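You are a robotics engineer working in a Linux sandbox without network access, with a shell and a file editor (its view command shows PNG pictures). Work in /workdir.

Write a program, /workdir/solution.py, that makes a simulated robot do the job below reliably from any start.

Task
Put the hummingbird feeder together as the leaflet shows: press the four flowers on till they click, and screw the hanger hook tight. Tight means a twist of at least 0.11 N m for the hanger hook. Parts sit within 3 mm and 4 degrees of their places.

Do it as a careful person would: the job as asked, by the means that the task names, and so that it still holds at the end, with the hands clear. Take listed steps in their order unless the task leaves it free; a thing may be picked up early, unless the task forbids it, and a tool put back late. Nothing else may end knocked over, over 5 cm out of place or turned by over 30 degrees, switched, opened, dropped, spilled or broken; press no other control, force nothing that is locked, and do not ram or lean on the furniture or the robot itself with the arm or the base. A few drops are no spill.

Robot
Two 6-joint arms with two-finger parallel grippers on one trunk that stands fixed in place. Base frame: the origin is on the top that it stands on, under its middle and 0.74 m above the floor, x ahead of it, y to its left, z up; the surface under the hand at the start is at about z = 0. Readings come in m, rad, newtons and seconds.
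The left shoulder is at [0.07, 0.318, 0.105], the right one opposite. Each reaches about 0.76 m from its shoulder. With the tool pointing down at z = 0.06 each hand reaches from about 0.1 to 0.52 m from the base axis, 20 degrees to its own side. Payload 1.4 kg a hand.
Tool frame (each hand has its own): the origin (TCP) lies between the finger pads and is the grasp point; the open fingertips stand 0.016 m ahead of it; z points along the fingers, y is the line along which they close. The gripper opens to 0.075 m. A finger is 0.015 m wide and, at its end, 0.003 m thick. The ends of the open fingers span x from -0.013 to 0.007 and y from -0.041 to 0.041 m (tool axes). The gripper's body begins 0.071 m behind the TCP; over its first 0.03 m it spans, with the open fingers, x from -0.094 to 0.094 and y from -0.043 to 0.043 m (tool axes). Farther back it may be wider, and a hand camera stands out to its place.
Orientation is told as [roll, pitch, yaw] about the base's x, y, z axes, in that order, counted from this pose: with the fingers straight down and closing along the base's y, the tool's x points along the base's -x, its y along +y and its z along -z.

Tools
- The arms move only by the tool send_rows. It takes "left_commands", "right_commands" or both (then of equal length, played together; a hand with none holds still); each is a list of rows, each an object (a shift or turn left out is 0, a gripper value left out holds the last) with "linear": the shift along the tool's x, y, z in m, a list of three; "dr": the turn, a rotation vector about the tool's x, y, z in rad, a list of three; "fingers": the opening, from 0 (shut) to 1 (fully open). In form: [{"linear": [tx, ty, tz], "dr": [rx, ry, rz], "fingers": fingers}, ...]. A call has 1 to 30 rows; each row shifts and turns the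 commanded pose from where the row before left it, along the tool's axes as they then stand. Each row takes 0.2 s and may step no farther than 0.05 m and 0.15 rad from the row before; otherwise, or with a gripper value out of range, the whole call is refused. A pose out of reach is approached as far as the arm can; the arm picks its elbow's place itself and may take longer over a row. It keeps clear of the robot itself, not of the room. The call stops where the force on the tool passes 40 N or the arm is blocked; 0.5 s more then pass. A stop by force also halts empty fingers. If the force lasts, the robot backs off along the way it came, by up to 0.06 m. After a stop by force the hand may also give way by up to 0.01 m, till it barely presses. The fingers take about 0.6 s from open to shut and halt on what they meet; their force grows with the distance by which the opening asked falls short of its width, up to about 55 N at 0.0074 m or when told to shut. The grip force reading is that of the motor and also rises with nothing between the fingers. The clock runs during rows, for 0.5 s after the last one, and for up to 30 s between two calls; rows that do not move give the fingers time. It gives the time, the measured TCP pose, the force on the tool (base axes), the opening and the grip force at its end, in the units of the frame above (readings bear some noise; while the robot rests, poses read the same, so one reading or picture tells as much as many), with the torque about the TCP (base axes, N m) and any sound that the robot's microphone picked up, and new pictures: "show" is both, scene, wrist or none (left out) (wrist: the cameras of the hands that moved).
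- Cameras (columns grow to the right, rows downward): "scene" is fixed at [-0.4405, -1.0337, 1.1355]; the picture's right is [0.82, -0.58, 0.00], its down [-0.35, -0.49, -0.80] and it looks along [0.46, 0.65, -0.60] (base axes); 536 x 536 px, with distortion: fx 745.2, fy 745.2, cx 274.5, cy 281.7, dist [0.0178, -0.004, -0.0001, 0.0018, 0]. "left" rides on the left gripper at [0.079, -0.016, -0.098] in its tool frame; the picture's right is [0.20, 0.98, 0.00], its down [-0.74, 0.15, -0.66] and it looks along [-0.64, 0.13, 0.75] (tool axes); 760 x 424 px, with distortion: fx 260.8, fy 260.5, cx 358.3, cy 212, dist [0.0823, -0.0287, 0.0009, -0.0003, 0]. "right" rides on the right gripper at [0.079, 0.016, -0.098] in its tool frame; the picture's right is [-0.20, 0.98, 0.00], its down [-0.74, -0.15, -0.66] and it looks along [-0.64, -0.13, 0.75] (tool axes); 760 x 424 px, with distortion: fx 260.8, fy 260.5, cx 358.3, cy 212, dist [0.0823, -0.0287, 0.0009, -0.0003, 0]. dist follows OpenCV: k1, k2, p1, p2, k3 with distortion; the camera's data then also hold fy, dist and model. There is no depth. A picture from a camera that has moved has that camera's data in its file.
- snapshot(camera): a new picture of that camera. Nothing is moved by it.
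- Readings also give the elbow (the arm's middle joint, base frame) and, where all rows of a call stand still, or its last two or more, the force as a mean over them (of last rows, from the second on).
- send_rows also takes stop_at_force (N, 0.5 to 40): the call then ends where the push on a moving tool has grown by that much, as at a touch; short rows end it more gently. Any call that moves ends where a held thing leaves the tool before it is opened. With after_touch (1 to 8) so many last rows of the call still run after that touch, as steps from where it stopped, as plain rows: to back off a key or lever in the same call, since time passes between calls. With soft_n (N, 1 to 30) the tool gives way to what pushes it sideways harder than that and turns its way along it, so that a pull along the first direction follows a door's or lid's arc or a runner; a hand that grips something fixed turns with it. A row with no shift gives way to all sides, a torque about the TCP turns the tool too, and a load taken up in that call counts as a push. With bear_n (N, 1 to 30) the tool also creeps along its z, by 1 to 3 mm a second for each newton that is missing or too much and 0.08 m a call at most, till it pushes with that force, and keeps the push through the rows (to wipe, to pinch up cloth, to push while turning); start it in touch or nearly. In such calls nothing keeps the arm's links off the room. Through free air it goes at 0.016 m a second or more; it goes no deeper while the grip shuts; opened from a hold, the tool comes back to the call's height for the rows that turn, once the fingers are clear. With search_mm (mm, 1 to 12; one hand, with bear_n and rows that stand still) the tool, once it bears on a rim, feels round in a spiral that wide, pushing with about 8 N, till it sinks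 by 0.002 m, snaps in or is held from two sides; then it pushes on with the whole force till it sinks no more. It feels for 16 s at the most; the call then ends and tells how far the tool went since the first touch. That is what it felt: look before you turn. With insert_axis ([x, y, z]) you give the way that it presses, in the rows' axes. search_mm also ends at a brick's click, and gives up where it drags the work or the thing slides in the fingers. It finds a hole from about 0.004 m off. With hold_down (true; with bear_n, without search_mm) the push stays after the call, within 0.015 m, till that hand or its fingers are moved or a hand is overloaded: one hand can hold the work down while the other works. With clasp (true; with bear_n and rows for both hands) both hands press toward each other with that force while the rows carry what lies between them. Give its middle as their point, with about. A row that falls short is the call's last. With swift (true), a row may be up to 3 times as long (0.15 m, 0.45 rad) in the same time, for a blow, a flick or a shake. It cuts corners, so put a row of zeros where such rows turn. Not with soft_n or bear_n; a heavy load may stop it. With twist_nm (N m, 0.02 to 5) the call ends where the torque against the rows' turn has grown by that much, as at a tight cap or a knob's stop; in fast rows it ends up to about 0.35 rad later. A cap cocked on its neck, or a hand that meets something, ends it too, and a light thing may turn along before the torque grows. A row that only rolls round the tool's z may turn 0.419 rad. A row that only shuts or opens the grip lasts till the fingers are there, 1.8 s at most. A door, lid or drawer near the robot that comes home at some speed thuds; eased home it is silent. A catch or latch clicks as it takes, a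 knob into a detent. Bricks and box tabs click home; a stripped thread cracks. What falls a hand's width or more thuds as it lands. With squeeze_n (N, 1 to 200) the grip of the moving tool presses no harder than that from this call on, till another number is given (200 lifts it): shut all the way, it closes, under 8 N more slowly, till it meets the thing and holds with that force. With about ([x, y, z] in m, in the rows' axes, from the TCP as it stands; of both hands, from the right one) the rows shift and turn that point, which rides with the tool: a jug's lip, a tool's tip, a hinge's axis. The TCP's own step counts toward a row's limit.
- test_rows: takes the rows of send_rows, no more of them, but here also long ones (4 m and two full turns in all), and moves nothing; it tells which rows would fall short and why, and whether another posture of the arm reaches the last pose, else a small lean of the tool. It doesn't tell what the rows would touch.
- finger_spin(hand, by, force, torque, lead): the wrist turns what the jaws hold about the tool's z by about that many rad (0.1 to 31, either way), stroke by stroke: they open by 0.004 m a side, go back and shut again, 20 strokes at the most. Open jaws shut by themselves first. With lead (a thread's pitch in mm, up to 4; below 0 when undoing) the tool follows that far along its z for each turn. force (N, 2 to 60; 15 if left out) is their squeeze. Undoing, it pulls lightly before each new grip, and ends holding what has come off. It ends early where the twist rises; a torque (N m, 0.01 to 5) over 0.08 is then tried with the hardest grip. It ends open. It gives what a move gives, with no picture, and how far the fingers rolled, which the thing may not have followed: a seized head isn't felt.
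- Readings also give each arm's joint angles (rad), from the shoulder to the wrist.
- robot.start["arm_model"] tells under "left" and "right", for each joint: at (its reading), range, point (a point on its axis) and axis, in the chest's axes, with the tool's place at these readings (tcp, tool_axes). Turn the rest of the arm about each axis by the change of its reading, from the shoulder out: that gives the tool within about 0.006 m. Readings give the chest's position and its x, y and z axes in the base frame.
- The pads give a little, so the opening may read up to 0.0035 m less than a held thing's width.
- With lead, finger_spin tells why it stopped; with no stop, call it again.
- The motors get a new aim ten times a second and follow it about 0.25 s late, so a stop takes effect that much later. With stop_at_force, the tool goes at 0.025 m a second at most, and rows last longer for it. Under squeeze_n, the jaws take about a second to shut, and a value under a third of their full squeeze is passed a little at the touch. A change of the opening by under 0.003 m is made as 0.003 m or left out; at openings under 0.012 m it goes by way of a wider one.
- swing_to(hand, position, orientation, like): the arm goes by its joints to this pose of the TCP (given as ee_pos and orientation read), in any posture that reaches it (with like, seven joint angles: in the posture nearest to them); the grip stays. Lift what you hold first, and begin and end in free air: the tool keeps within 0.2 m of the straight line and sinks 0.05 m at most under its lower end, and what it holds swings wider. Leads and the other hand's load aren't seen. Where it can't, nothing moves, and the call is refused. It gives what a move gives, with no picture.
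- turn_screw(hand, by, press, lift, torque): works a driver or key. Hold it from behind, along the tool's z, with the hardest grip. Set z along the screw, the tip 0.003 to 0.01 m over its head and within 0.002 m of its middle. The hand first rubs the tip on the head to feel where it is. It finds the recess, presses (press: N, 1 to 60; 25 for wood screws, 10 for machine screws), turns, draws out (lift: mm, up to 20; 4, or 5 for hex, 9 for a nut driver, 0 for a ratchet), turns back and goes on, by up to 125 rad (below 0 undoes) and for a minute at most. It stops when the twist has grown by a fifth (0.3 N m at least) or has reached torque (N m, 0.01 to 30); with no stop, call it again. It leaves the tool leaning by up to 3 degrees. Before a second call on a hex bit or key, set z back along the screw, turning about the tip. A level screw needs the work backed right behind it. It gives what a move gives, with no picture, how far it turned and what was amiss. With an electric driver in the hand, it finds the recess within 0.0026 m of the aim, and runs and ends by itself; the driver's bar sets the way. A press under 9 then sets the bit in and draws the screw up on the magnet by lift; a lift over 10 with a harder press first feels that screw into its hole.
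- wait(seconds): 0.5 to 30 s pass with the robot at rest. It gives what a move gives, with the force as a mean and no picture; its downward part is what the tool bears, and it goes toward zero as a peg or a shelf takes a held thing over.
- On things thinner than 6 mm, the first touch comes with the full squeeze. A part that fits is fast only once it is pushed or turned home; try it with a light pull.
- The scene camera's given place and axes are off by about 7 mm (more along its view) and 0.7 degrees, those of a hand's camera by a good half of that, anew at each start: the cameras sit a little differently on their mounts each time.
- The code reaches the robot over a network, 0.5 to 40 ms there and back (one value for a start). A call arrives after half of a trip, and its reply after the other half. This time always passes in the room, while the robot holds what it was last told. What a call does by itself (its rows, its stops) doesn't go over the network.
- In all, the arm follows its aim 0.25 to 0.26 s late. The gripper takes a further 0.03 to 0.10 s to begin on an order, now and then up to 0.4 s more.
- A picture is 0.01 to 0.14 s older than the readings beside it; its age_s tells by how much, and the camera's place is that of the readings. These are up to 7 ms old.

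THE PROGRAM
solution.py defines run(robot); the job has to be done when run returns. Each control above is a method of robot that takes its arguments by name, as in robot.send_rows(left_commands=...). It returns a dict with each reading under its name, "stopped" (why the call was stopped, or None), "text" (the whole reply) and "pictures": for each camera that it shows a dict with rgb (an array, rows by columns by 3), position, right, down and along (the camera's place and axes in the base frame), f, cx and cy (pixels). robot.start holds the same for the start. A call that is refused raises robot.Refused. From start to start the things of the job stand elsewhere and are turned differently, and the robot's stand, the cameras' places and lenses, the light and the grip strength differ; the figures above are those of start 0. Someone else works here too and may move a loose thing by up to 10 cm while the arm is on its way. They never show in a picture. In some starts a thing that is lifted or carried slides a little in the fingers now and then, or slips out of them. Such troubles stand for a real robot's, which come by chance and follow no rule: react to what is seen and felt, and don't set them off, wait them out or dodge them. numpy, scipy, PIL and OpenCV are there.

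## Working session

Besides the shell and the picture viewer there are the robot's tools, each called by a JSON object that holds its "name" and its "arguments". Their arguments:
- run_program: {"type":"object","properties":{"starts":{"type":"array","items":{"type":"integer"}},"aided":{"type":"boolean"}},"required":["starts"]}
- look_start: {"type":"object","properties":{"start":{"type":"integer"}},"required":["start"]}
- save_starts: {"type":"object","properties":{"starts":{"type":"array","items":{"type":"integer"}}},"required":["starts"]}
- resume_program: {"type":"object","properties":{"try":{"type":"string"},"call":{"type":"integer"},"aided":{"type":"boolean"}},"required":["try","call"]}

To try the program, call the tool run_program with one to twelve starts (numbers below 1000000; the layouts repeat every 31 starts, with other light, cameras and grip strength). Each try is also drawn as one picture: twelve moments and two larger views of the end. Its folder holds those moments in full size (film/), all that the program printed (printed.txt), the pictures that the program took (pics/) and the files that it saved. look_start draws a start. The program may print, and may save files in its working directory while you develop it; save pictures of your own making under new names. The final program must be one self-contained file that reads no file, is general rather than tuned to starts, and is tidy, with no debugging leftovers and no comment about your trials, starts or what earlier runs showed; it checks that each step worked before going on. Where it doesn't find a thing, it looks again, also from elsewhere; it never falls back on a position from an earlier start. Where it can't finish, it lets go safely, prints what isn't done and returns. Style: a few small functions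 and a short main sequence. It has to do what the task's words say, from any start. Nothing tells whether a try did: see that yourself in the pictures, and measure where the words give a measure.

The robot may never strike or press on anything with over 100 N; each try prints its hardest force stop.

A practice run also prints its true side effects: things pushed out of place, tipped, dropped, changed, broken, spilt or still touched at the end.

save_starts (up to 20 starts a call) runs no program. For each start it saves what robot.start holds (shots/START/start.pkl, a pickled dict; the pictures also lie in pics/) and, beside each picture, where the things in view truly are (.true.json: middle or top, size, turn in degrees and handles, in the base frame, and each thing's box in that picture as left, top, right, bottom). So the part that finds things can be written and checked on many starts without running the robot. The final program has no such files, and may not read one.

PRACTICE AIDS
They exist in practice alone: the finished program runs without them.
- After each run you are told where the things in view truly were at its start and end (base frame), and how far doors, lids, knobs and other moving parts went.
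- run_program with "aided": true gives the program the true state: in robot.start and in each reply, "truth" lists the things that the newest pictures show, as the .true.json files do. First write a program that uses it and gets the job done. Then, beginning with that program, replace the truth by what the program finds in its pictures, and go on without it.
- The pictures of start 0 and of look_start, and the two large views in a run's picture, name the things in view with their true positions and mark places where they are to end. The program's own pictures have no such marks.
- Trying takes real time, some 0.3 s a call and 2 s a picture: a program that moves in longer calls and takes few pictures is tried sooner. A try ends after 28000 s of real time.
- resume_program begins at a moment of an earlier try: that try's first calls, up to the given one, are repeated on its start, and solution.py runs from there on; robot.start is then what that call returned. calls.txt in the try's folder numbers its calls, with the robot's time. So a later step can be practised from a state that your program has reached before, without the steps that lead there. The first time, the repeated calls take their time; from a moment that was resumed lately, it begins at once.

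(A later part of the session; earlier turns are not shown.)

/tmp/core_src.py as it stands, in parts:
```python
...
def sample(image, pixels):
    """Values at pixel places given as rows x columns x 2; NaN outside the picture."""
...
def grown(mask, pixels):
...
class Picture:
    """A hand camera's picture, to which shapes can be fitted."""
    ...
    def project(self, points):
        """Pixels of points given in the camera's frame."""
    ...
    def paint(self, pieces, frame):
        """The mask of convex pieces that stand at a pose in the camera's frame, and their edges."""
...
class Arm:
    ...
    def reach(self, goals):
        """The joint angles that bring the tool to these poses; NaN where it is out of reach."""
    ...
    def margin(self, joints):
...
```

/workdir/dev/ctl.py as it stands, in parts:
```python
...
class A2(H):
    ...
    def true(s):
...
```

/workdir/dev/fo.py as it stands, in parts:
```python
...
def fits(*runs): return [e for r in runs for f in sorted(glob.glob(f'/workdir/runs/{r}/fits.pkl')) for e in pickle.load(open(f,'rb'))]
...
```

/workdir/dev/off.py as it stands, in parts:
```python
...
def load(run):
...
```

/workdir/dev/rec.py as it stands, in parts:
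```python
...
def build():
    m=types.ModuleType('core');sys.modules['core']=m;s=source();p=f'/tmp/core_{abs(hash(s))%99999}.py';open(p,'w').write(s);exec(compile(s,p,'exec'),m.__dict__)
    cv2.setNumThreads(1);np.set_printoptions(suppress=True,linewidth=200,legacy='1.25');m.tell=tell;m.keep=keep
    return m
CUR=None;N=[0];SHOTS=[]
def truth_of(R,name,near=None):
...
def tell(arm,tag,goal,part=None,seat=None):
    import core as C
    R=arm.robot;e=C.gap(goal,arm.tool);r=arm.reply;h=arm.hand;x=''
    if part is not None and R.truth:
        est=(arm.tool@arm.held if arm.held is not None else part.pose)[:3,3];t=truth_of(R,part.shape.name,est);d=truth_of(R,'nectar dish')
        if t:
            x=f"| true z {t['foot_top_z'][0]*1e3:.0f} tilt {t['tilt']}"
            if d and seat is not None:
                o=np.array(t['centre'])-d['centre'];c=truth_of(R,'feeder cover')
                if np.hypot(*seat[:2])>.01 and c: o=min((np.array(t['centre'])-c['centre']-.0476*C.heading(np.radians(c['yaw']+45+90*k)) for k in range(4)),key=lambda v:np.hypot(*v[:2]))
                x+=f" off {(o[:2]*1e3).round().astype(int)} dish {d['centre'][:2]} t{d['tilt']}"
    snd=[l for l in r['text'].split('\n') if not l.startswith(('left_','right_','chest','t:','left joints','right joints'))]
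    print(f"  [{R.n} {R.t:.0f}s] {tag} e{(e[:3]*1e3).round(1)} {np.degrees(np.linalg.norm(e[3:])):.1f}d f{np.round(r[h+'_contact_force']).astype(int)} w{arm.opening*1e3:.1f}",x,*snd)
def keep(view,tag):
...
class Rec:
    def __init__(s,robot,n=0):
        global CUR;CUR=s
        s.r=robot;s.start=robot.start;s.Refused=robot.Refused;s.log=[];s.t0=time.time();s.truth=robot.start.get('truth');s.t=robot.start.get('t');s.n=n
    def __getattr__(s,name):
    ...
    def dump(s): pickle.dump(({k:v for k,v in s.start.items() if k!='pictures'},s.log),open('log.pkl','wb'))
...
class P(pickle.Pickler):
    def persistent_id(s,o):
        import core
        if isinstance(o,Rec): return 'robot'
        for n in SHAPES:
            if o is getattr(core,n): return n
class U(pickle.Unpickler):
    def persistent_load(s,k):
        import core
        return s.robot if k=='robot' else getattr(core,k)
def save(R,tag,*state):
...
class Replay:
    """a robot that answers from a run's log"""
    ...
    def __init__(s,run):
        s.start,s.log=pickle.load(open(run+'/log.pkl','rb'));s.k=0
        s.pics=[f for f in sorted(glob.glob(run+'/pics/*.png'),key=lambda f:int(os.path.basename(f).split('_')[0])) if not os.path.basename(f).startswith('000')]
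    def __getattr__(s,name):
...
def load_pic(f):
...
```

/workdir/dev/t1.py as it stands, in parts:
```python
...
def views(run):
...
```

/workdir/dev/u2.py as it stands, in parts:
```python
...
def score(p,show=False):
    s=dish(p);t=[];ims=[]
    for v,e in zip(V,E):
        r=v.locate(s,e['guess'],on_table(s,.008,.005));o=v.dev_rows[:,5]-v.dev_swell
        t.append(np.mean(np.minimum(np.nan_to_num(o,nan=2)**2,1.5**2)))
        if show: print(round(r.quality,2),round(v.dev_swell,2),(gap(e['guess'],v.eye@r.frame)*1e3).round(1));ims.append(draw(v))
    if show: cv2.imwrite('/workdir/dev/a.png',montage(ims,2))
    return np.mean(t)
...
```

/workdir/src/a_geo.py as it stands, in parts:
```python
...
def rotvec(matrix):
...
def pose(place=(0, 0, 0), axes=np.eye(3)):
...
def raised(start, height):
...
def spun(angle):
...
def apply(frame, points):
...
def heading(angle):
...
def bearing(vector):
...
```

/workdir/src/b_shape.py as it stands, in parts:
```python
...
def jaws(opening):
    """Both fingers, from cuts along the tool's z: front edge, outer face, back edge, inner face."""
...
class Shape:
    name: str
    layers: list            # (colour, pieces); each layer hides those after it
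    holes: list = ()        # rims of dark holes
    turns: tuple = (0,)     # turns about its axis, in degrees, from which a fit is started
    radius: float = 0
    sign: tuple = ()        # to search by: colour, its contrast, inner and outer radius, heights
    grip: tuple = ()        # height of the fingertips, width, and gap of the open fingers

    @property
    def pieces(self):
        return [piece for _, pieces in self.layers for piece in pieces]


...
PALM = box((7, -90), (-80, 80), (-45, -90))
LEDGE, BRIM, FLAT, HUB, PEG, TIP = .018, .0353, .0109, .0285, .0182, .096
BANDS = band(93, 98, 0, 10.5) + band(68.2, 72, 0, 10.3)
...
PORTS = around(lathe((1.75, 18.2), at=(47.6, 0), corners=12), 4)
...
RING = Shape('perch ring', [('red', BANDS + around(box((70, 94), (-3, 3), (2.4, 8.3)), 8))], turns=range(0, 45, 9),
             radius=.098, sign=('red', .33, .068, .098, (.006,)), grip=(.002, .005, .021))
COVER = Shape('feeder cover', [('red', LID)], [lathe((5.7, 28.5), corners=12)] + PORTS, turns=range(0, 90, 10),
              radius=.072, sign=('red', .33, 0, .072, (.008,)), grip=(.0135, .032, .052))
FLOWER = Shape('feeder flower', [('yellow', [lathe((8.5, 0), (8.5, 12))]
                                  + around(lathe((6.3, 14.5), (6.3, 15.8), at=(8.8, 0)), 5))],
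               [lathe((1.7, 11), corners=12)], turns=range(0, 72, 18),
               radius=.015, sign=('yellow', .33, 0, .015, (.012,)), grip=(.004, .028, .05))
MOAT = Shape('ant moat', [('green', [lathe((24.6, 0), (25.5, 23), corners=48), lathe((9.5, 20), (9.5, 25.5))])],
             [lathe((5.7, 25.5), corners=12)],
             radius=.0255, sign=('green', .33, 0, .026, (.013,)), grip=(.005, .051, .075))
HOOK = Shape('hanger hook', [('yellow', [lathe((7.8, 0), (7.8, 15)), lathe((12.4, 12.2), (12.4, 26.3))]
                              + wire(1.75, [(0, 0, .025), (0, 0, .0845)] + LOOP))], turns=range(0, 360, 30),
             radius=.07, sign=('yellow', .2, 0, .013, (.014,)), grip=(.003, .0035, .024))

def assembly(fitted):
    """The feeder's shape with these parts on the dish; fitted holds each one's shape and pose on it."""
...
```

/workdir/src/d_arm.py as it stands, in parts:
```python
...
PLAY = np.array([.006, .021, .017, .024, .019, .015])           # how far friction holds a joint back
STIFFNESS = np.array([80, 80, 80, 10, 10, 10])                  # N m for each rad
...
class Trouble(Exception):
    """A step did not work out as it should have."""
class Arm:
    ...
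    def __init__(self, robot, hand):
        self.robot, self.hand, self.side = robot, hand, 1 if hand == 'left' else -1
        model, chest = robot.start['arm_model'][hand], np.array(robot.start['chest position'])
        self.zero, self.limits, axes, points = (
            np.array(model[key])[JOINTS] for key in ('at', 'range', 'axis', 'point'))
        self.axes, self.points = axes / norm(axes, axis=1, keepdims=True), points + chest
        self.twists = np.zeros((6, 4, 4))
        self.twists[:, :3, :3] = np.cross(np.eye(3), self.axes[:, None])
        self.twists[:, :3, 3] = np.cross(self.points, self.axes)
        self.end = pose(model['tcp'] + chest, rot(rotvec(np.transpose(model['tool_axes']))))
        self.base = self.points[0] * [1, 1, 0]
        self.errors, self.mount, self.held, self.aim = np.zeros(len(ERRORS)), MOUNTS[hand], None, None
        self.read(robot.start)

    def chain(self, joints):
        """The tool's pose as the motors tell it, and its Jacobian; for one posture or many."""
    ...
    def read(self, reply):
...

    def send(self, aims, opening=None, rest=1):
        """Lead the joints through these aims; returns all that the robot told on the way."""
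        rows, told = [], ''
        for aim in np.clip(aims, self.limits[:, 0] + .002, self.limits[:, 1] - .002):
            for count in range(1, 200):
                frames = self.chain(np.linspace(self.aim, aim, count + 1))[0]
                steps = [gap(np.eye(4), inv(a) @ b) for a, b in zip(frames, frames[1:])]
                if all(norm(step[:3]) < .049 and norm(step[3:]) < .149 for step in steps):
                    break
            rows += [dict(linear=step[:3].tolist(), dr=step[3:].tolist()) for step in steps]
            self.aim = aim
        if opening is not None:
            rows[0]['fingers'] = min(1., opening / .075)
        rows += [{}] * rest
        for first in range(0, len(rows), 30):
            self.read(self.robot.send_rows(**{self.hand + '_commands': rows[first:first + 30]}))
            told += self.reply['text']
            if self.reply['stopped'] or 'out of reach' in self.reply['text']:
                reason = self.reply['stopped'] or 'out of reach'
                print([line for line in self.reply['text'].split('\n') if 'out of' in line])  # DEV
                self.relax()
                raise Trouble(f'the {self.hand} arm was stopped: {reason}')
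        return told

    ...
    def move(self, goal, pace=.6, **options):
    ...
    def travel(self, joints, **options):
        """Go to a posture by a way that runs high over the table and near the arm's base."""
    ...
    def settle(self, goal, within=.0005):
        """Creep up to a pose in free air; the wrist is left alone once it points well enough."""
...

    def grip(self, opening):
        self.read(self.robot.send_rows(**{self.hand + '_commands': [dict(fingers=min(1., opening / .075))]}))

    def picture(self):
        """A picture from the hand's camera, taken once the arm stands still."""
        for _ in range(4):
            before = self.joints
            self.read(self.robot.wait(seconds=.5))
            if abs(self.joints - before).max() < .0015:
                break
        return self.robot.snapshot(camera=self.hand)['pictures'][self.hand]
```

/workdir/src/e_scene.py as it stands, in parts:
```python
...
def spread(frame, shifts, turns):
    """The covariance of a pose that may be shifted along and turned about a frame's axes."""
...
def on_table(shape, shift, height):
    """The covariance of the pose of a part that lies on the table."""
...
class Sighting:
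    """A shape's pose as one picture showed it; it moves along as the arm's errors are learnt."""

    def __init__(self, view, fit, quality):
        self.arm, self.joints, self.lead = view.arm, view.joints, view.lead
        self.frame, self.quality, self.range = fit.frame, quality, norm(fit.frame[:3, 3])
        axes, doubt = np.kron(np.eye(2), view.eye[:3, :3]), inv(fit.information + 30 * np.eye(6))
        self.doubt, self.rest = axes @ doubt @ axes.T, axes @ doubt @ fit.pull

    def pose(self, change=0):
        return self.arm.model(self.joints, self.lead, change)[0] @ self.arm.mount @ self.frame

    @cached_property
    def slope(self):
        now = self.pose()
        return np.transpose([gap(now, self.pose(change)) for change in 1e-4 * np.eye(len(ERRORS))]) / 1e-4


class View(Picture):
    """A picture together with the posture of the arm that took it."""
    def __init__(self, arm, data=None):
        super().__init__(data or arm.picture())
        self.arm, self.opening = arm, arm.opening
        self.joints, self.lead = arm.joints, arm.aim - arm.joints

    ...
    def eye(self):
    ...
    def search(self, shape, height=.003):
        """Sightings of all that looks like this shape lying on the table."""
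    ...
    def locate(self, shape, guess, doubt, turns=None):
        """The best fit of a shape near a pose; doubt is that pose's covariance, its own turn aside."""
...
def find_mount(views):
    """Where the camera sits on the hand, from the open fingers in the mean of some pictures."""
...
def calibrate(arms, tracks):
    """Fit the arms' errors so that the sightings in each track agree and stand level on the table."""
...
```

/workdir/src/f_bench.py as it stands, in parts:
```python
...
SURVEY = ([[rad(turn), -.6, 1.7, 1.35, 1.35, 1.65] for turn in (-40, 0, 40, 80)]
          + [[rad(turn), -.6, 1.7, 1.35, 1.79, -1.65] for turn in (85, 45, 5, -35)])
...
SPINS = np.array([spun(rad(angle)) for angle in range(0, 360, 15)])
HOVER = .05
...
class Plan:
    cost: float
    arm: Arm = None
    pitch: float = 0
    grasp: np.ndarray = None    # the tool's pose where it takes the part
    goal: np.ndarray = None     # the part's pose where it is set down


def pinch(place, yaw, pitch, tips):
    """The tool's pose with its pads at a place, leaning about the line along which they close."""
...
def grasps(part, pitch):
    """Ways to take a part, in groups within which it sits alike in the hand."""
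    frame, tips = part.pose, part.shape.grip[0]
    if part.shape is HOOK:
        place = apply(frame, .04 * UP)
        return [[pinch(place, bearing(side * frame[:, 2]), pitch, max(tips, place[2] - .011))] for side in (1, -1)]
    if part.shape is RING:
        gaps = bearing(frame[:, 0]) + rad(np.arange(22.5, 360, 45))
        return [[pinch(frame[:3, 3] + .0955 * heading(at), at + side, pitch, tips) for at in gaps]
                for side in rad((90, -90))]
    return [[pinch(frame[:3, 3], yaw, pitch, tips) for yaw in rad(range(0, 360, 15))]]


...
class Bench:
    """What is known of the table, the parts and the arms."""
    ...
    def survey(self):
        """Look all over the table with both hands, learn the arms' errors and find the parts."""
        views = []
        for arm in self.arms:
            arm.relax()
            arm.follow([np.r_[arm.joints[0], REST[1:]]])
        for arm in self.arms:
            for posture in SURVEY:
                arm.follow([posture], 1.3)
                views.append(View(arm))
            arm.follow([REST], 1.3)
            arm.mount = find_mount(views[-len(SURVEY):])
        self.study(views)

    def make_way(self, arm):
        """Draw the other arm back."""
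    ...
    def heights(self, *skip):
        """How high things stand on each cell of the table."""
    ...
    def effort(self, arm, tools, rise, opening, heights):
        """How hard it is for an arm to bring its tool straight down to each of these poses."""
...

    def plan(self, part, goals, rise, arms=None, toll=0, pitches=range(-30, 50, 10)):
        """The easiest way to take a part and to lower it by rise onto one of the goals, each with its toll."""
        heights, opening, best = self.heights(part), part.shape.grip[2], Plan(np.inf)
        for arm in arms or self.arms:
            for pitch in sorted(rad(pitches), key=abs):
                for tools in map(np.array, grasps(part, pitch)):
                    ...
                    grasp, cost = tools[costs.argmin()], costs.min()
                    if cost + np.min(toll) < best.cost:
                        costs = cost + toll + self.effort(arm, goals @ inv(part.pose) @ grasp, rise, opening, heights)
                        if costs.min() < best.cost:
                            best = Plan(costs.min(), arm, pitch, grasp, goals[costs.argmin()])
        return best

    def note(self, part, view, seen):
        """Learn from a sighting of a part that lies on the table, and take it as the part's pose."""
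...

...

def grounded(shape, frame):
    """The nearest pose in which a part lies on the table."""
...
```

```bash
cd /workdir; cat > dev/u4.py <<'E'
from fo import *
st,log=pickle.load(open('/workdir/runs/009_start1/log.pkl','rb'));R=rec.Replay('/workdir/runs/009_start1');a=Arm(R,'left')
print('pick: rows r, cols direction of nut rel. to outward')
for nm,pitch,flip in (('B40',-40,np.pi),('B30',-30,np.pi),('A33',33,0),('V',0,0)):
    print(nm,'     ',*['%4d'%d for d in range(0,181,15)])
    for r in (.14,.18,.22,.26,.3,.34,.38,.42,.46,.5,.55,.6,.65):
        T=np.array([pinch(a.base+[r,0,0],rad(d)+flip,rad(pitch),.003) for d in range(0,181,15)])
        m=np.minimum(a.margin(a.reach(T)),a.margin(a.reach(raised(T,.05))))
        print('  %.2f   '%r,*['%4.0f'%(x*100) if x==x else '   .' for x in m])
print('stand: rows r, cols heading')
for pitch in (50,60,-57):
    print(pitch,'     ',*['%4d'%d for d in range(0,181,15)])
    for r in (.22,.26,.3,.34,.38,.42):
        T=np.array([pinch(a.base+[r,0,0],rad(d),rad(pitch),.13) for d in range(0,181,15)])
        m=np.minimum(a.margin(a.reach(T)),a.margin(a.reach(raised(T,.03))))
        print('  %.2f   '%r,*['%4.0f'%(x*100) if x==x else '   .' for x in m])
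print('screw: j4 at TCP z')
for z in (.135,.15,.19):
    print(z,[round(float(a.reach(pose(a.base+[r-.044,0,z],DOWN))[3]),2) for r in (.2,.25,.3,.35,.4,.45)])
import json
D=[]
for s in range(31):
    f=glob.glob(f'/workdir/shots/{s}/pics/*scene.true.json') or glob.glob(f'/workdir/shots/{s}/*scene.true.json')
    if not f: continue
    t=json.load(open(f[0]));t=t if isinstance(t,list) else t.get('things',t)
    d=[x for x in t if x['name']=='nectar dish']
    if d: D.append((s,round(min(np.hypot(d[0]['centre'][0]-.06,d[0]['centre'][1]-y) for y in (.3,-.3)),2)))
print(D)
E
python dev/u4.py; cat dev/lay.py | head -20
```

```text
pick: rows r, cols direction of nut rel. to outward
B40          0   15   30   45   60   75   90  105  120  135  150  165  180
  0.14       .    .   12   23   29   27   22   17   12    8    5    .    .
  0.18       .    .   10   25   41   35   26   18   10    .    .    .    .
  0.22       .    .    .   30   49   42   29   17    7    .    .    .    .
  0.26       .    .    .   21   57   47   30   14    .    .    .    .    .
  0.30       .    .    .    9   46   50   28   10    .    .    .    .    .
  0.34       .    .    .    .   37   50   25    .    .    .    .    .    .
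  0.38       .    .    .    .   31   48   19    .    .    .    .    .    .
  0.42       .    .    .    .   26   44   10    .    .    .    .    .    .
  0.46       .    .    .    .   21   36    .    .    .    .    .    .    .
  0.50       .    .    .    .   18    .    .    .    .    .    .    .    .
  0.55       .    .    .    .    .    .    .    .    .    .    .    .    .
  0.60       .    .    .    .    .    .    .    .    .    .    .    .    .
  0.65       .    .    .    .    .    .    .    .    .    .    .    .    .
B30          0   15   30   45   60   75   90  105  120  135  150  165  180
  0.14       .   11   16   24   29   28   26   23   19   16   13   12   11
  0.18       .    .   10   28   41   38   31   25   19   14   10    8    7
  0.22       .    .    .   26   50   45   35   25   17   10    5    .    .
  0.26       .    .    .   13   46   49   36   24   13    4    .    .    .
  0.30       .    .    .    .   37   51   35   20    7    .    .    .    .
  0.34       .    .    .    .   31   50   31   14    .    .    .    .    .
  0.38       .    .    .    .   26   48   26    4    .    .    .    .    .
  0.42       .    .    .    .   22   42   17    .    .    .    .    .    .
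  0.46       .    .    .    .   19   34    .    .    .    .    .    .    .
  0.50       .    .    .    .   16    .    .    .    .    .    .    .    .
  0.55       .    .    .    .    .    .    .    .    .    .    .    .    .
  0.60       .    .    .    .    .    .    .    .    .    .    .    .    .
  0.65       .    .    .    .    .    .    .    .    .    .    .    .    .
A33          0   15   30   45   60   75   90  105  120  135  150  165  180
  0.14      23   24   28   33   31   22    .    .    .    .    .    .    .
  0.18      28   29   33   39   46   34   11    .    .    .    .    .    .
  0.22      36   37   42   49   57   42   18    .    .    .    .    .    .
  0.26      47   48   53   60   64   47   22    .    .    .    .    .    .
  0.30      59   61   66   74   67   49   26    .    .    .    .    .    .
  0.34      74   75   80   85   68   48   28    .    .    .    .    .    .
  0.38      90   91   97   84   66   45   23    .    .    .    .    .    .
  0.42     106  103   94   80   62   39   15    .    .    .    .    .    .
  0.46     101   98   89   75   54   29    .    .    .    .    .    .    .
  0.50      94   91   82   66   43   12    .    .    .    .    .    .    .
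  0.55      80   77   66   45    .    .    .    .    .    .    .    .    .
  0.60      19    .    .    .    .    .    .    .    .    .    .    .    .
  0.65       .    .    .    .    .    .    .    .    .    .    .    .    .
V          0   15   30   45   60   75   90  105  120  135  150  165  180
  0.14      39   38   38   37   36   34   32   29   26    .    .    .    .
  0.18      43   43   43   42   41   40   39   37   19    .    .    .    .
  0.22      44   44   44   44   44   44   43   42   15    .    .    .    .
  0.26      43   43   44   44   44   44   45   39   12    .    .    .    .
  0.30      40   40   41   41   42   43   43   37    9    .    .    .    .
  0.34      34   35   35   36   37   39   40   35    8    .    .    .    .
  0.38      26   26   27   28   30   32   34   34    7    .    .    .    .
  0.42      12   12   14   17   20   23   26   29    6    .    .    .    .
  0.46       .    .    .    .    .    7   12   17    5    .    .    .    .
  0.50       .    .    .    .    .    .    .    .    .    .    .    .    .
  0.55       .    .    .    .    .    .    .    .    .    .    .    .    .
  0.60       .    .    .    .    .    .    .    .    .    .    .    .    .
  0.65       .    .    .    .    .    .    .    .    .    .    .    .    .
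stand: rows r, cols heading
50          0   15   30   45   60   75   90  105  120  135  150  165  180
  0.22      61   63   57   35    9    .    .    .    .    .    .    .    .
  0.26      65   67   71   51   23    .    .    .    .    .    .    .    .
  0.30      72   74   82   61   32    .    .    .    .    .    .    .    .
  0.34      81   84   89   68   38    .    .    .    .    .    .    .    .
  0.38      93   95   93   72   41    .    .    .    .    .    .    .    .
  0.42     106  107   95   73   40    .    .    .    .    .    .    .    .
60          0   15   30   45   60   75   90  105  120  135  150  165  180
  0.22      43   49   58   35    .    .    .    .    .    .    .    .    .
  0.26      48   51   60   55   19    .    .    .    .    .    .    .    .
  0.30      54   57   66   59   34    .    .    .    .    .    .    .    .
  0.34      62   65   74   63   45    .    .    .    .    .    .    .    .
  0.38      72   75   85   66   51    .    .    .    .    .    .    .    .
  0.42      85   88   92   68   53    .    .    .    .    .    .    .    .
-57          0   15   30   45   60   75   90  105  120  135  150  165  180
  0.22       .    .    .    .    .    .    .    .    5   25   14    .    .
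  0.26       .    .    .    .    .    .    .    .   21   34    .    .    .
  0.30       .    .    .    .    .    .    .    .   35   13    .    .    .
  0.34       .    .    .    .    .    .    .    5   46    .    .    .    .
  0.38       .    .    .    .    .    .    .    6   37    .    .    .    .
  0.42       .    .    .    .    .    .    .    .   28    .    .    .    .
screw: j4 at TCP z
0.135 [1.4, 1.36, 1.36, 1.4, 1.5, nan]
0.15 [1.45, 1.42, 1.42, 1.47, nan, nan]
0.19 [nan, nan, nan, nan, nan, nan]
[(0, 0.33), (1, 0.33), (2, 0.26), (3, 0.35), (4, 0.25), (5, 0.36), (6, 0.35), (7, 0.31), (8, 0.32), (9, 0.34), (10, 0.24), (11, 0.27), (12, 0.28), (13, 0.34), (14, 0.33), (15, 0.34), (16, 0.39), (17, 0.32), (18, 0.31), (19, 0.2), (20, 0.3), (21, 0.3), (22, 0.34), (23, 0.33), (24, 0.37), (25, 0.31), (26, 0.26), (27, 0.31), (28, 0.33), (29, 0.26), (30, 0.3)]
import json,glob,pickle,numpy as np
import cv2
def things(s):
    out={}
    for c in ['scene','left','right']:
        for t in json.load(open(f'shots/{s}/pics/000_{c}.true.json'))['things']:
            out[(t['name'],tuple(t['centre']))]=t
    return list(out.values())
if __name__=='__main__':
    ims=[]
    for s in range(32):
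        T=things(s)
        print('---',s)
        im=np.full((260,420,3),255,np.uint8)
        P=lambda c:(int(210-c[1]*220),int(200-c[0]*220))
        for t in T:
            n=t['name']
            if any(k in n for k in['nectar','perch','cover','moat','hook','leaflet']): print('  ',n,t['centre'],t['size'],t['yaw'],t['tilt'],t['foot_top_z'],{k:v for k,v in t.items() if k not in['name','centre','size','yaw','tilt','foot_top_z','box']})
            col={'nectar dish':(200,150,0),'perch ring':(0,0,255),'feeder cover':(255,0,255),'ant moat':(0,160,0),'feeder flower':(0,200,220),'hanger hook':(0,80,160),'hook block':(0,0,0)}.get(n,(170,170,170))
            if n=='hanger hook':
```

```bash
cd /workdir; python - <<'E'
import re
def sub(f,a,b,n=1):
    s=open(f).read();assert a in s,(f,a);open(f,'w').write(s.replace(a,b,n))
f='src/b_shape.py'
sub(f,"""    grip: tuple = ()        # height of the fingertips, width, and gap of the open fingers
""","""    grip: tuple = ()        # height of the fingertips, width, and gap of the open fingers
    seat: tuple = ()        # its height on the feeder, and the height at which it may first touch
""")
sub(f,"grip=(.002, .005, .021))","grip=(.002, .0045, .021), seat=(LEDGE, RIM))")
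sub(f,"grip=(.0135, .032, .052))","grip=(.0135, .0325, .052), seat=(BRIM, TIP))")
sub(f,"grip=(.004, .028, .05))","grip=(.004, .028, .05),\n               seat=(BRIM + FLAT, BRIM + PEG))")
sub(f,"grip=(.005, .051, .075))","grip=(.007, .05, .075), seat=(BRIM + HUB, TIP))")
sub(f,"grip=(.003, .0035, .024))","grip=(.003, .003, .024), seat=(TIP - .006, TIP))")
sub(f,"LEDGE, BRIM, FLAT, HUB, PEG, TIP = .018, .0353,","LEDGE, RIM, BRIM, FLAT, HUB, PEG, TIP = .018, .04, .0353,")
f='src/d_arm.py'
sub(f,"""        self.read(robot.start)
""","""        self.camera = Picture(robot.start['pictures'][hand])
        self.read(robot.start)
""")
sub(f,"""    def send(self, aims, opening=None, rest=1):
        \"\"\"Lead the joints through these aims; returns all that the robot told on the way.\"\"\"
        rows, told = [], ''
        for aim in np.clip(aims, self.limits[:, 0] + .002, self.limits[:, 1] - .002):
            for count in range(1, 200):
                frames = self.chain(np.linspace(self.aim, aim, count + 1))[0]
                steps = [gap(np.eye(4), inv(a) @ b) for a, b in zip(frames, frames[1:])]
                if all(norm(step[:3]) < .049 and norm(step[3:]) < .149 for step in steps):
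                    break
            rows += [dict(linear=step[:3].tolist(), dr=step[3:].tolist()) for step in steps]
            self.aim = aim
""","""    def rows(self, postures):
        frames = self.chain(np.array(postures))[0]
        steps = [gap(np.eye(4), inv(a) @ b) for a, b in zip(frames, frames[1:])]
        return [dict(linear=step[:3].tolist(), dr=step[3:].tolist()) for step in steps]

    def allows(self, joints):
        \"\"\"Whether the arm can take a posture without meeting the robot.\"\"\"
        rows = self.rows(np.linspace(self.aim, joints, 8))
        text = self.robot.test_rows(**{self.hand + '_commands': rows})['text']
        print('   test:', text[:300])  # DEV
        return 'row 7' not in text

    def send(self, aims, opening=None, rest=1):
        \"\"\"Lead the joints through these aims; returns all that the robot told on the way.\"\"\"
        rows, told = [], ''
        for aim in np.clip(aims, self.limits[:, 0] + .002, self.limits[:, 1] - .002):
            for count in range(2, 200):
                steps = self.rows(np.linspace(self.aim, aim, count))
                if all(norm(step['linear']) < .049 and norm(step['dr']) < .149 for step in steps):
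                    break
            rows, self.aim = rows + steps, aim
""")
sub(f,"""    def grip(self, opening):""","""    def strain(self, joints, force):
        \"\"\"The aim with which the tool presses straight down by this force at a posture.\"\"\"
        torque = -force * self.chain(joints)[1][2]
        return joints + torque / STIFFNESS + .7 * PLAY * np.clip(torque / STIFFNESS / PLAY, -1, 1)

    def grip(self, opening):""")
sub(f,"""    def picture(self):""","""    def screen(self, load=()):
        \"\"\"The mask of what the hand and the pieces of its load hide from its camera.\"\"\"
        pieces = jaws(self.opening) + [PALM] + [apply(self.held, piece) for piece in load]
        return grown(self.camera.paint(pieces, inv(self.mount))[0], 3)

    def picture(self):""")
f='src/e_scene.py'
sub(f,"""        self.arm, self.opening = arm, arm.opening
""","""        self.arm, self.opening, self.hidden = arm, arm.opening, arm.screen()
""")
sub(f,"""    @cached_property
    def hidden(self):
        return grown(self.paint(jaws(self.opening) + [PALM], inv(self.arm.mount))[0], 3)

""","")
f='src/f_bench.py'
sub(f,"""            arm.mount = find_mount(views[-len(SURVEY):])
""","""            arm.mount = find_mount(views[-len(SURVEY):])
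            for view in views[-len(SURVEY):]:
                view.hidden = arm.screen()
""")
sub(f,"""        place = apply(frame, .04 * UP)
""","""        place = apply(frame, .046 * UP)
""")
s=open(f).read()
a=s.index("    def note(self");b=s.index("def grounded")
s=s[:a]+'''    def vantages(self, arm, part, tool, load=()):
        """Postures near a tool pose, those first from which a part is seen best."""
        shifts = np.array([(x, y, z) for x in (-.04, 0, .04, .08) for y in (-.12, -.06, 0, .06, .12) for z in (0, .04)])
        tools = np.array([pose(rot((bearing(tool[:, 1]) - rad(90)) * UP) @ (shift * [-1, 1, 1])) @ tool for shift in shifts])
        eyes, clear = inv(tools @ arm.mount) @ part.pose, 1 - arm.screen(load)
        clear[:15], clear[-15:] = 0, 0
        costs = 1.5 * norm(shifts, axis=1) + .5 * self.effort(arm, tools, 0, .075, self.heights())
        for _, pieces in part.shape.layers:
            points = np.concatenate(pieces) @ eyes[:, :3, :3].swapaxes(1, 2) + eyes[:, None, :3, 3]
            costs -= np.nan_to_num(sample(clear, arm.camera.project(points))).mean(1) / len(part.shape.layers)
        print('   vantage', shifts[costs.argmin()], costs.min().round(2))  # DEV
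        return arm.reach(tools[np.argsort(costs)[:min(3, np.isfinite(costs).sum())]])

    def note(self, part, view, seen):
        """Learn from a sighting of a part that lies on the table, and take it as the part's pose."""
        if part.shape is not HOOK:
            if not part.track or norm((seen.pose() - part.track[-1].pose())[:2, 3]) > .02:
                part.track = []
                self.tracks.append(part.track)
            part.track.append(seen)
            calibrate(self.arms, self.tracks)
            seen = view.locate(part.shape, grounded(part.shape, seen.pose()), on_table(part.shape, .005, .002), (0,))
        part.pose = seen.pose()

    def spot(self, part, view, shift=.012):
        """Find a part in a view, where it was or, if it may have been shifted far, anywhere near."""
        turns = (0,) if part is self.feeder else None
        seen = view.locate(part.shape, grounded(part.shape, part.pose), on_table(part.shape, shift, .004), turns)
        print('   spot', part.shape.name, round(seen.quality, 2), (1000 * (seen.pose() - part.pose)[:3, 3]).round(1))  # DEV
        keep(view, 'spot%.0f' % (100 * seen.quality))  # DEV
        if seen.quality < .6 and shift > .01:
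            others = [other.pose[:2, 3] for other in self.parts if other.shape is part.shape and other is not part]
            found = [seen for seen in view.search(part.shape)
                     if all(norm(seen.pose()[:2, 3] - at) > .02 for at in others)]
            seen = max([seen, *found], key=lambda seen: seen.quality)
        if seen.quality > .6:
            self.note(part, view, seen)
        return seen.quality > .6


'''+s[b:]
s=s.replace('''    def plan(self, part, goals, rise, arms=None, toll=0, pitches=range(-30, 50, 10)):''','''    def plan(self, part, goals, rise, toll=0, pitches=range(-20, 50, 10)):''').replace("for arm in arms or self.arms:","for arm in self.arms:")
open(f,'w').write(s)
E
cat > src/g_task.py <<'E'
# ---------------------------------------------------------------- picking and placing

NUDGES = [np.zeros(3)] * 2 + [.002 * heading(rad(angle)) for angle in (0, 120, 240)]


def nearest(poses, to):
    return min(poses, key=lambda frame: norm(gap(frame, to) * np.repeat([1, .1], 3)))


def holds(arm, part):
    width = part.shape.grip[1]
    return abs(arm.opening - width) < min(.005, .7 * width)


def check_hold(arm, part, view):
    """See how a part sits in the fingers, and hide it from further fits."""
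    tool = arm.tool
    doubt = spread(tool, (.004, .002, .004), (.04, .08, .04))
    seen = view.locate(part.shape, tool @ arm.held, doubt, (0,) if part.shape in (RING, COVER) else None)
    print('   held', round(seen.quality, 2), (1000 * gap(arm.held, arm.mount @ seen.frame)).round(1))  # DEV
    keep(view, 'held%.0f' % (100 * seen.quality))  # DEV
    if not holds(arm, part) or seen.quality < .4:
        raise Trouble(f'the {part.shape.name} slipped')
    arm.held = arm.mount @ seen.frame
    view.hidden = arm.screen(part.shape.pieces)


def look(bench, arm, part, tool, load=None):
    """Find a part from near a tool pose, trying several vantages, and check the load on the way."""
    for joints in bench.vantages(arm, part, tool, load.shape.pieces if load else ()):
        arm.travel(joints, opening=None if load else .075)
        view = View(arm)
        if load:
            check_hold(arm, load, view)
        if bench.spot(part, view):
            return view
    raise Trouble(f'the {part.shape.name} is not where it was')


def take(bench, part, planner):
    """Pick a part up as the planner says, after a close look at it; returns the plan."""
    for _ in range(4):
        plan = planner()
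        if plan.arm is None:
            raise Trouble(f'the {part.shape.name} is out of reach')
        arm = plan.arm
        print(' take', part.shape.name, arm.hand, 'cost %.2f pitch %.0f' % (plan.cost, np.degrees(plan.pitch)), arm.reach(plan.grasp).round(2))  # DEV
        bench.make_way(arm)
        look(bench, arm, part, raised(plan.grasp, HOVER))
        grasp = nearest(np.concatenate(grasps(part, plan.pitch)), plan.grasp)
        if norm(gap(grasp, plan.grasp)[:3]) < .025:
            break
    arm.move(raised(grasp, .03), opening=part.shape.grip[2])
    arm.settle(raised(grasp, .03), .0015)
    arm.move(grasp, .4)
    arm.settle(grasp, .001)
    arm.grip(0)
    tell(arm, 'shut', grasp)  # DEV
    arm.held, part.track = inv(arm.tool) @ part.pose, []
    arm.move(raised(grasp, HOVER))
    if not holds(arm, part):
        raise Trouble(f'the fingers missed the {part.shape.name}')
    return plan


def let_go(arm, part, rise=HOVER):
    arm.grip(part.shape.grip[2])
    part.pose, arm.held = arm.tool @ arm.held, None
    arm.move(raised(arm.tool, rise))


def upright(frame, on):
    """The pose at the origin of another and along its z that is otherwise turned like this one."""
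    turn = rotvec(on[:3, :3].T @ frame[:3, :3])
    return on @ spun(2 * np.arctan2(turn[2] * np.sinc(norm(turn) / 2 / np.pi) / 2, np.cos(norm(turn) / 2)))


def lower(arm, tool, rise, part=None, seat=None):
    """Lower the tool by rise onto a pose and a little beyond; tells whether it got there."""
    for height in np.linspace(rise, -.004, int(rise / .011) + 2)[1:]:
        arm.move(raised(tool, height), .25)
        tell(arm, 'down %.0f' % (1000 * height), raised(tool, height), part, seat)  # DEV
        if gap(raised(tool, max(height, 0)), arm.tool)[2] > .005:
            return False
    return True


def press(arm, part=None, seat=None):
    """Press down ever harder; tells whether something clicked."""
    joints, aim, tool, clicked = arm.joints, arm.aim, arm.tool, False
    for force in (7, 12, 16, 20, 24, 28):
        clicked = 'snap' in arm.send(np.linspace(arm.aim, arm.strain(joints, force), 4)[1:], rest=2)
        tell(arm, 'press %d' % force, tool, part, seat)  # DEV
        if clicked or norm(gap(tool, arm.tool)[:3]) > .01 or norm(arm.reply[arm.hand + '_contact_force']) > 31:
            break
    arm.send(np.linspace(arm.aim, aim, 4)[1:])
    return clicked


def seats(bench, shape):
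    """The free places for a part, in the feeder's frame."""
    if shape is not FLOWER:
        return [pose(shape.seat[0] * UP)]
    taken = [seat[:2, 3] for kind, seat in bench.fitted if kind is FLOWER]
    places = [np.r_[port[:, :2].mean(0), shape.seat[0]] for port in PORTS]
    return [pose(place) for place in places if all(norm(place[:2] - at) > .02 for at in taken)]


def offer(bench, part, **options):
    """Fetch a part and lower it onto its seat; returns the arm, which still holds it, and the seat."""
    feeder, free = bench.feeder, seats(bench, part.shape)
    clear, near = TIP + .012 - part.shape.seat[0], part.shape.seat[1] + .01 - part.shape.seat[0]
    plan = take(bench, part, lambda: bench.plan(
        part, np.concatenate([feeder.pose @ seat @ SPINS for seat in free]), clear, **options))
    arm, seat = plan.arm, min(free, key=lambda seat: norm((feeder.pose @ seat - plan.goal)[:3, 3]))

    def goal(rise=0, nudge=np.zeros(3)):
        return pose(nudge) @ upright(plan.goal, feeder.pose @ raised(seat, rise)) @ inv(arm.held)

    for nudge in NUDGES:
        look(bench, arm, feeder, goal(clear), part)
        arm.move(goal(clear))
        arm.move(goal(near), .4)
        view = View(arm)
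        check_hold(arm, part, view)
        bench.spot(feeder, view, .004)
        arm.settle(goal(near, nudge))
        tell(arm, 'over', goal(near, nudge), part, seat[:3, 3])  # DEV
        if part.shape is HOOK: save(arm.robot, 'overhook', bench, arm, part, goal(), seat)  # DEV
        if lower(arm, goal(0, nudge), near, part, seat[:3, 3]) and (part.shape is not FLOWER or press(arm, part, seat[:3, 3])):
            return arm, seat
        arm.move(goal(clear), .4)
    raise Trouble(f'the {part.shape.name} does not go on')


def confirm(bench, arm, part, seat):
    feeder = bench.feeder
    feeder.track = []
    arm.grip(.075)
    view = View(arm)
    seen = view.locate(part.shape, upright(part.pose, feeder.pose @ seat), spread(np.eye(4), (.002, .002, .003), [.03] * 3), (0,))
    keep(view, 'placed')  # DEV
    place = seen.pose()
    print('   placed', round(seen.quality, 2), (1000 * (place - feeder.pose @ seat)[:3, 3]).round(1), 'tilt', np.degrees(place[:2, 2]).round(1))  # DEV
    frame = grounded(part.shape, place if part.shape in (RING, COVER) else feeder.pose)
    turn = spun(bearing(feeder.pose[:, 0]) - bearing(frame[:, 0]))
    bench.fitted = [(shape, turn @ at) for shape, at in bench.fitted]
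    bench.fitted.append((part.shape, seat @ spun(bearing(place[:, 0]) - bearing(frame[:, 0]))))
    bench.parts.remove(part)
    feeder.shape, feeder.pose = assembly(bench.fitted), frame
    bench.spot(feeder, view, .004)
    tell(arm, 'done', arm.tool, part, seat[:3, 3])  # DEV


def fit_on(bench, shape):
    part = min((part for part in bench.parts if part.shape is shape), key=lambda part: norm((part.pose - bench.feeder.pose)[:2, 3]))
    arm, seat = offer(bench, part)
    let_go(arm, part, max(HOVER, TIP + .01 - shape.seat[0]))
    confirm(bench, arm, part, seat)


E
python - <<'E'
s=open('/workdir/dev/rec.py').read()
s=s.replace("m.tell=tell;m.keep=keep","m.tell=tell;m.keep=keep;m.save=save")
s=s.replace("""    def persistent_id(s,o):
        import core
""","""    def persistent_id(s,o):
        import core
        if type(o) is core.Picture: return ('cam',{k:(v if k!='rgb' else None) for k,v in o.data.items()})
""").replace("""        return s.robot if""","""        if isinstance(k,tuple): return core.Picture({**k[1],'rgb':np.zeros((424,760,3),np.uint8)})
        return s.robot if""")
s=s.replace("s.r=robot;s.start=robot.start;","s.r=robot;s.start=robot.start;s.n0=n;")
s=s.replace("""        s.pics=[f""","""        s.start['pictures']={h:load_pic(f'{run}/pics/000_{h}.png') for h in('left','right') if os.path.exists(f'{run}/pics/000_{h}.png')}
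        s.pics=[f""")
s+='''
def report(B):
    import core as C
    for p in B.parts:
        t=truth_of(CUR,p.shape.name,p.pose[:3,3]);c=C.apply(p.pose,.0585*C.UP) if p.shape is C.HOOK else p.pose[:3,3]
        if t: print(p.shape.name[-5:],((c-t['centre'])[:2]*1e3).round(),end='; ')
    print()
'''
open('/workdir/dev/rec.py','w').write(s)
E
cat > solution.py <<'E'
import sys; sys.path.insert(0,'/workdir/dev')
import rec,time
C=rec.build();from core import *
def run(robot):
    R=rec.Rec(robot)
    try:
        B=Bench(R);B.survey();rec.save(R,'survey',B);rec.report(B)
        a=B.arms[1];a.allows(np.array([0,-.3,2.6,1.45,1.57,0]));a.allows(np.array([0,0,1.7,1.2,1.57,0]));a.allows(np.array([1.8,0,1.7,1.2,1.57,0]))
        for k,s in enumerate((RING,COVER,FLOWER,FLOWER,FLOWER,FLOWER,MOAT)):
            fit_on(B,s);rec.save(R,f'p{k}',B)
    finally: R.dump()
E
cat > dev/p2.py <<'E'
import sys,os;sys.path.insert(0,'/workdir/dev');import rec
os.chdir('/tmp/rp');G={};exec(open('/workdir/solution.py').read().replace('a.allows','str'),G)
class Fk(rec.Replay):
    def __getattr__(s,name):
        f=rec.Replay.__getattr__(s,name)
        return f
try: G['run'](Fk('/workdir/runs/009_start1'))
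except Exception as e:
    import traceback;traceback.print_exc()
E
python dev/p2.py 2>&1 | tail -30
```

```text
    try: G['run'](Fk('/workdir/runs/009_start1'))
         ~~~~~~~~^^^^^^^^^^^^^^^^^^^^^^^^^^^^^^^^
  File "<string>", line 10, in run
  File "/tmp/core_77441.py", line 1089, in fit_on
    arm, seat = offer(bench, part)
                ~~~~~^^^^^^^^^^^^^
  File "/tmp/core_77441.py", line 1056, in offer
    view = View(arm)
  File "/tmp/core_77441.py", line 621, in __init__
    super().__init__(data or arm.picture())
                             ~~~~~~~~~~~^^
  File "/tmp/core_77441.py", line 543, in picture
    self.read(self.robot.wait(seconds=.5))
              ~~~~~~~~~~~~~~~^^^^^^^^^^^^
  File "/workdir/dev/rec.py", line 46, in call
    r=getattr(s.r,name)(**kw);s.n+=1;s.truth=r.get('truth',s.truth);s.t=r.get('t',s.t)
  File "/workdir/dev/rec.py", line 77, in call
    n,k,r=s.log[s.k];s.k+=1;assert n==name,(s.k,n,name)
                                   ^^^^^^^
AssertionError: (83, 'send_rows', 'wait')
chi 1.25 10.6 [('dish', 5.1), ('ring', 3.6), ('over', 4.6), ('ower', 4.4), ('ower', 3.7), ('ower', 3.0), ('ower', 2.8), ('moat', 6.4), ('hook', 1.7)]
== checkpoint survey call 64 t 100 cpu 16 real 15
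 dish [-6. -2.];  ring [-9. -1.]; cover [-9.  3.]; lower [-6. -1.]; lower [-5. -0.]; lower [-8. -2.]; lower [107. -51.];  moat [-9. -6.];  hook [-7. -4.]; 
 take perch ring left cost 0.31 pitch 0 [ 0.55  0.12  2.13  0.87  1.58 -0.63]
   vantage [0. 0. 0.] -0.79
   spot perch ring 0.92 [-4.9  1.2  1.1]
  [75 131s] shut e[-0.6 -0.4 -0.2] 0.6d f[ 6 -3  0] w20.6 
   vantage [ 0.04 -0.06  0.  ] -0.75
   held 0.93 [  0.8  -0.8  -0.2  -0.3  -3.3 -13.3]
   spot nectar dish 0.92 [-4.6 -0.5  1.6]
```

```bash
cd /workdir; cat > dev/ed.py <<'E'
def sub(f,a,b,n=1):
    f='/workdir/src/'+f if '/' not in f else f
    s=open(f).read();assert a in s,(f,a);open(f,'w').write(s.replace(a,b,n))
def between(f,a,b,new):
    f='/workdir/src/'+f if '/' not in f else f
    s=open(f).read();i=s.index(a);j=s.index(b,i) if b else len(s);open(f,'w').write(s[:i]+new+s[j:])
E
python - <<'E'
import sys;sys.path.insert(0,'dev');from ed import *
sub('g_task.py',"""    turn = rotvec(on[:3, :3].T @ frame[:3, :3])
    return on @ spun(2 * np.arctan2(turn[2] * np.sinc(norm(turn) / 2 / np.pi) / 2, np.cos(norm(turn) / 2)))""","""    return on @ spun(2 * np.arctan2(*Rotation.from_matrix(on[:3, :3].T @ frame[:3, :3]).as_quat()[2:]))""")
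sub('f_bench.py',"""    goal: np.ndarray = None     # the part's pose where it is set down""","""    release: np.ndarray = None  # and where it lets go of it""")
sub('f_bench.py',"""                        costs = cost + toll + self.effort(arm, goals @ inv(part.pose) @ grasp, rise, opening, heights)
""","""                        releases = goals @ inv(part.pose) @ grasp
                        costs = cost + toll + self.effort(arm, releases, rise, opening, heights)
""")
sub('f_bench.py',"grasp, goals[costs.argmin()])","grasp, releases[costs.argmin()])")
sub('g_task.py',"(feeder.pose @ seat - plan.goal)","(feeder.pose @ seat - plan.release @ plan.arm.held)")
sub('g_task.py',"upright(plan.goal, ","upright(plan.release @ arm.held, ")
E
python dev/p2.py 2>&1 | tail -3
```

```text
   vantage [ 0.04 -0.06  0.  ] -0.75
   held 0.93 [  0.8  -0.8  -0.2  -0.3  -3.3 -13.3]
   spot nectar dish 0.92 [-4.6 -0.5  1.6]
```

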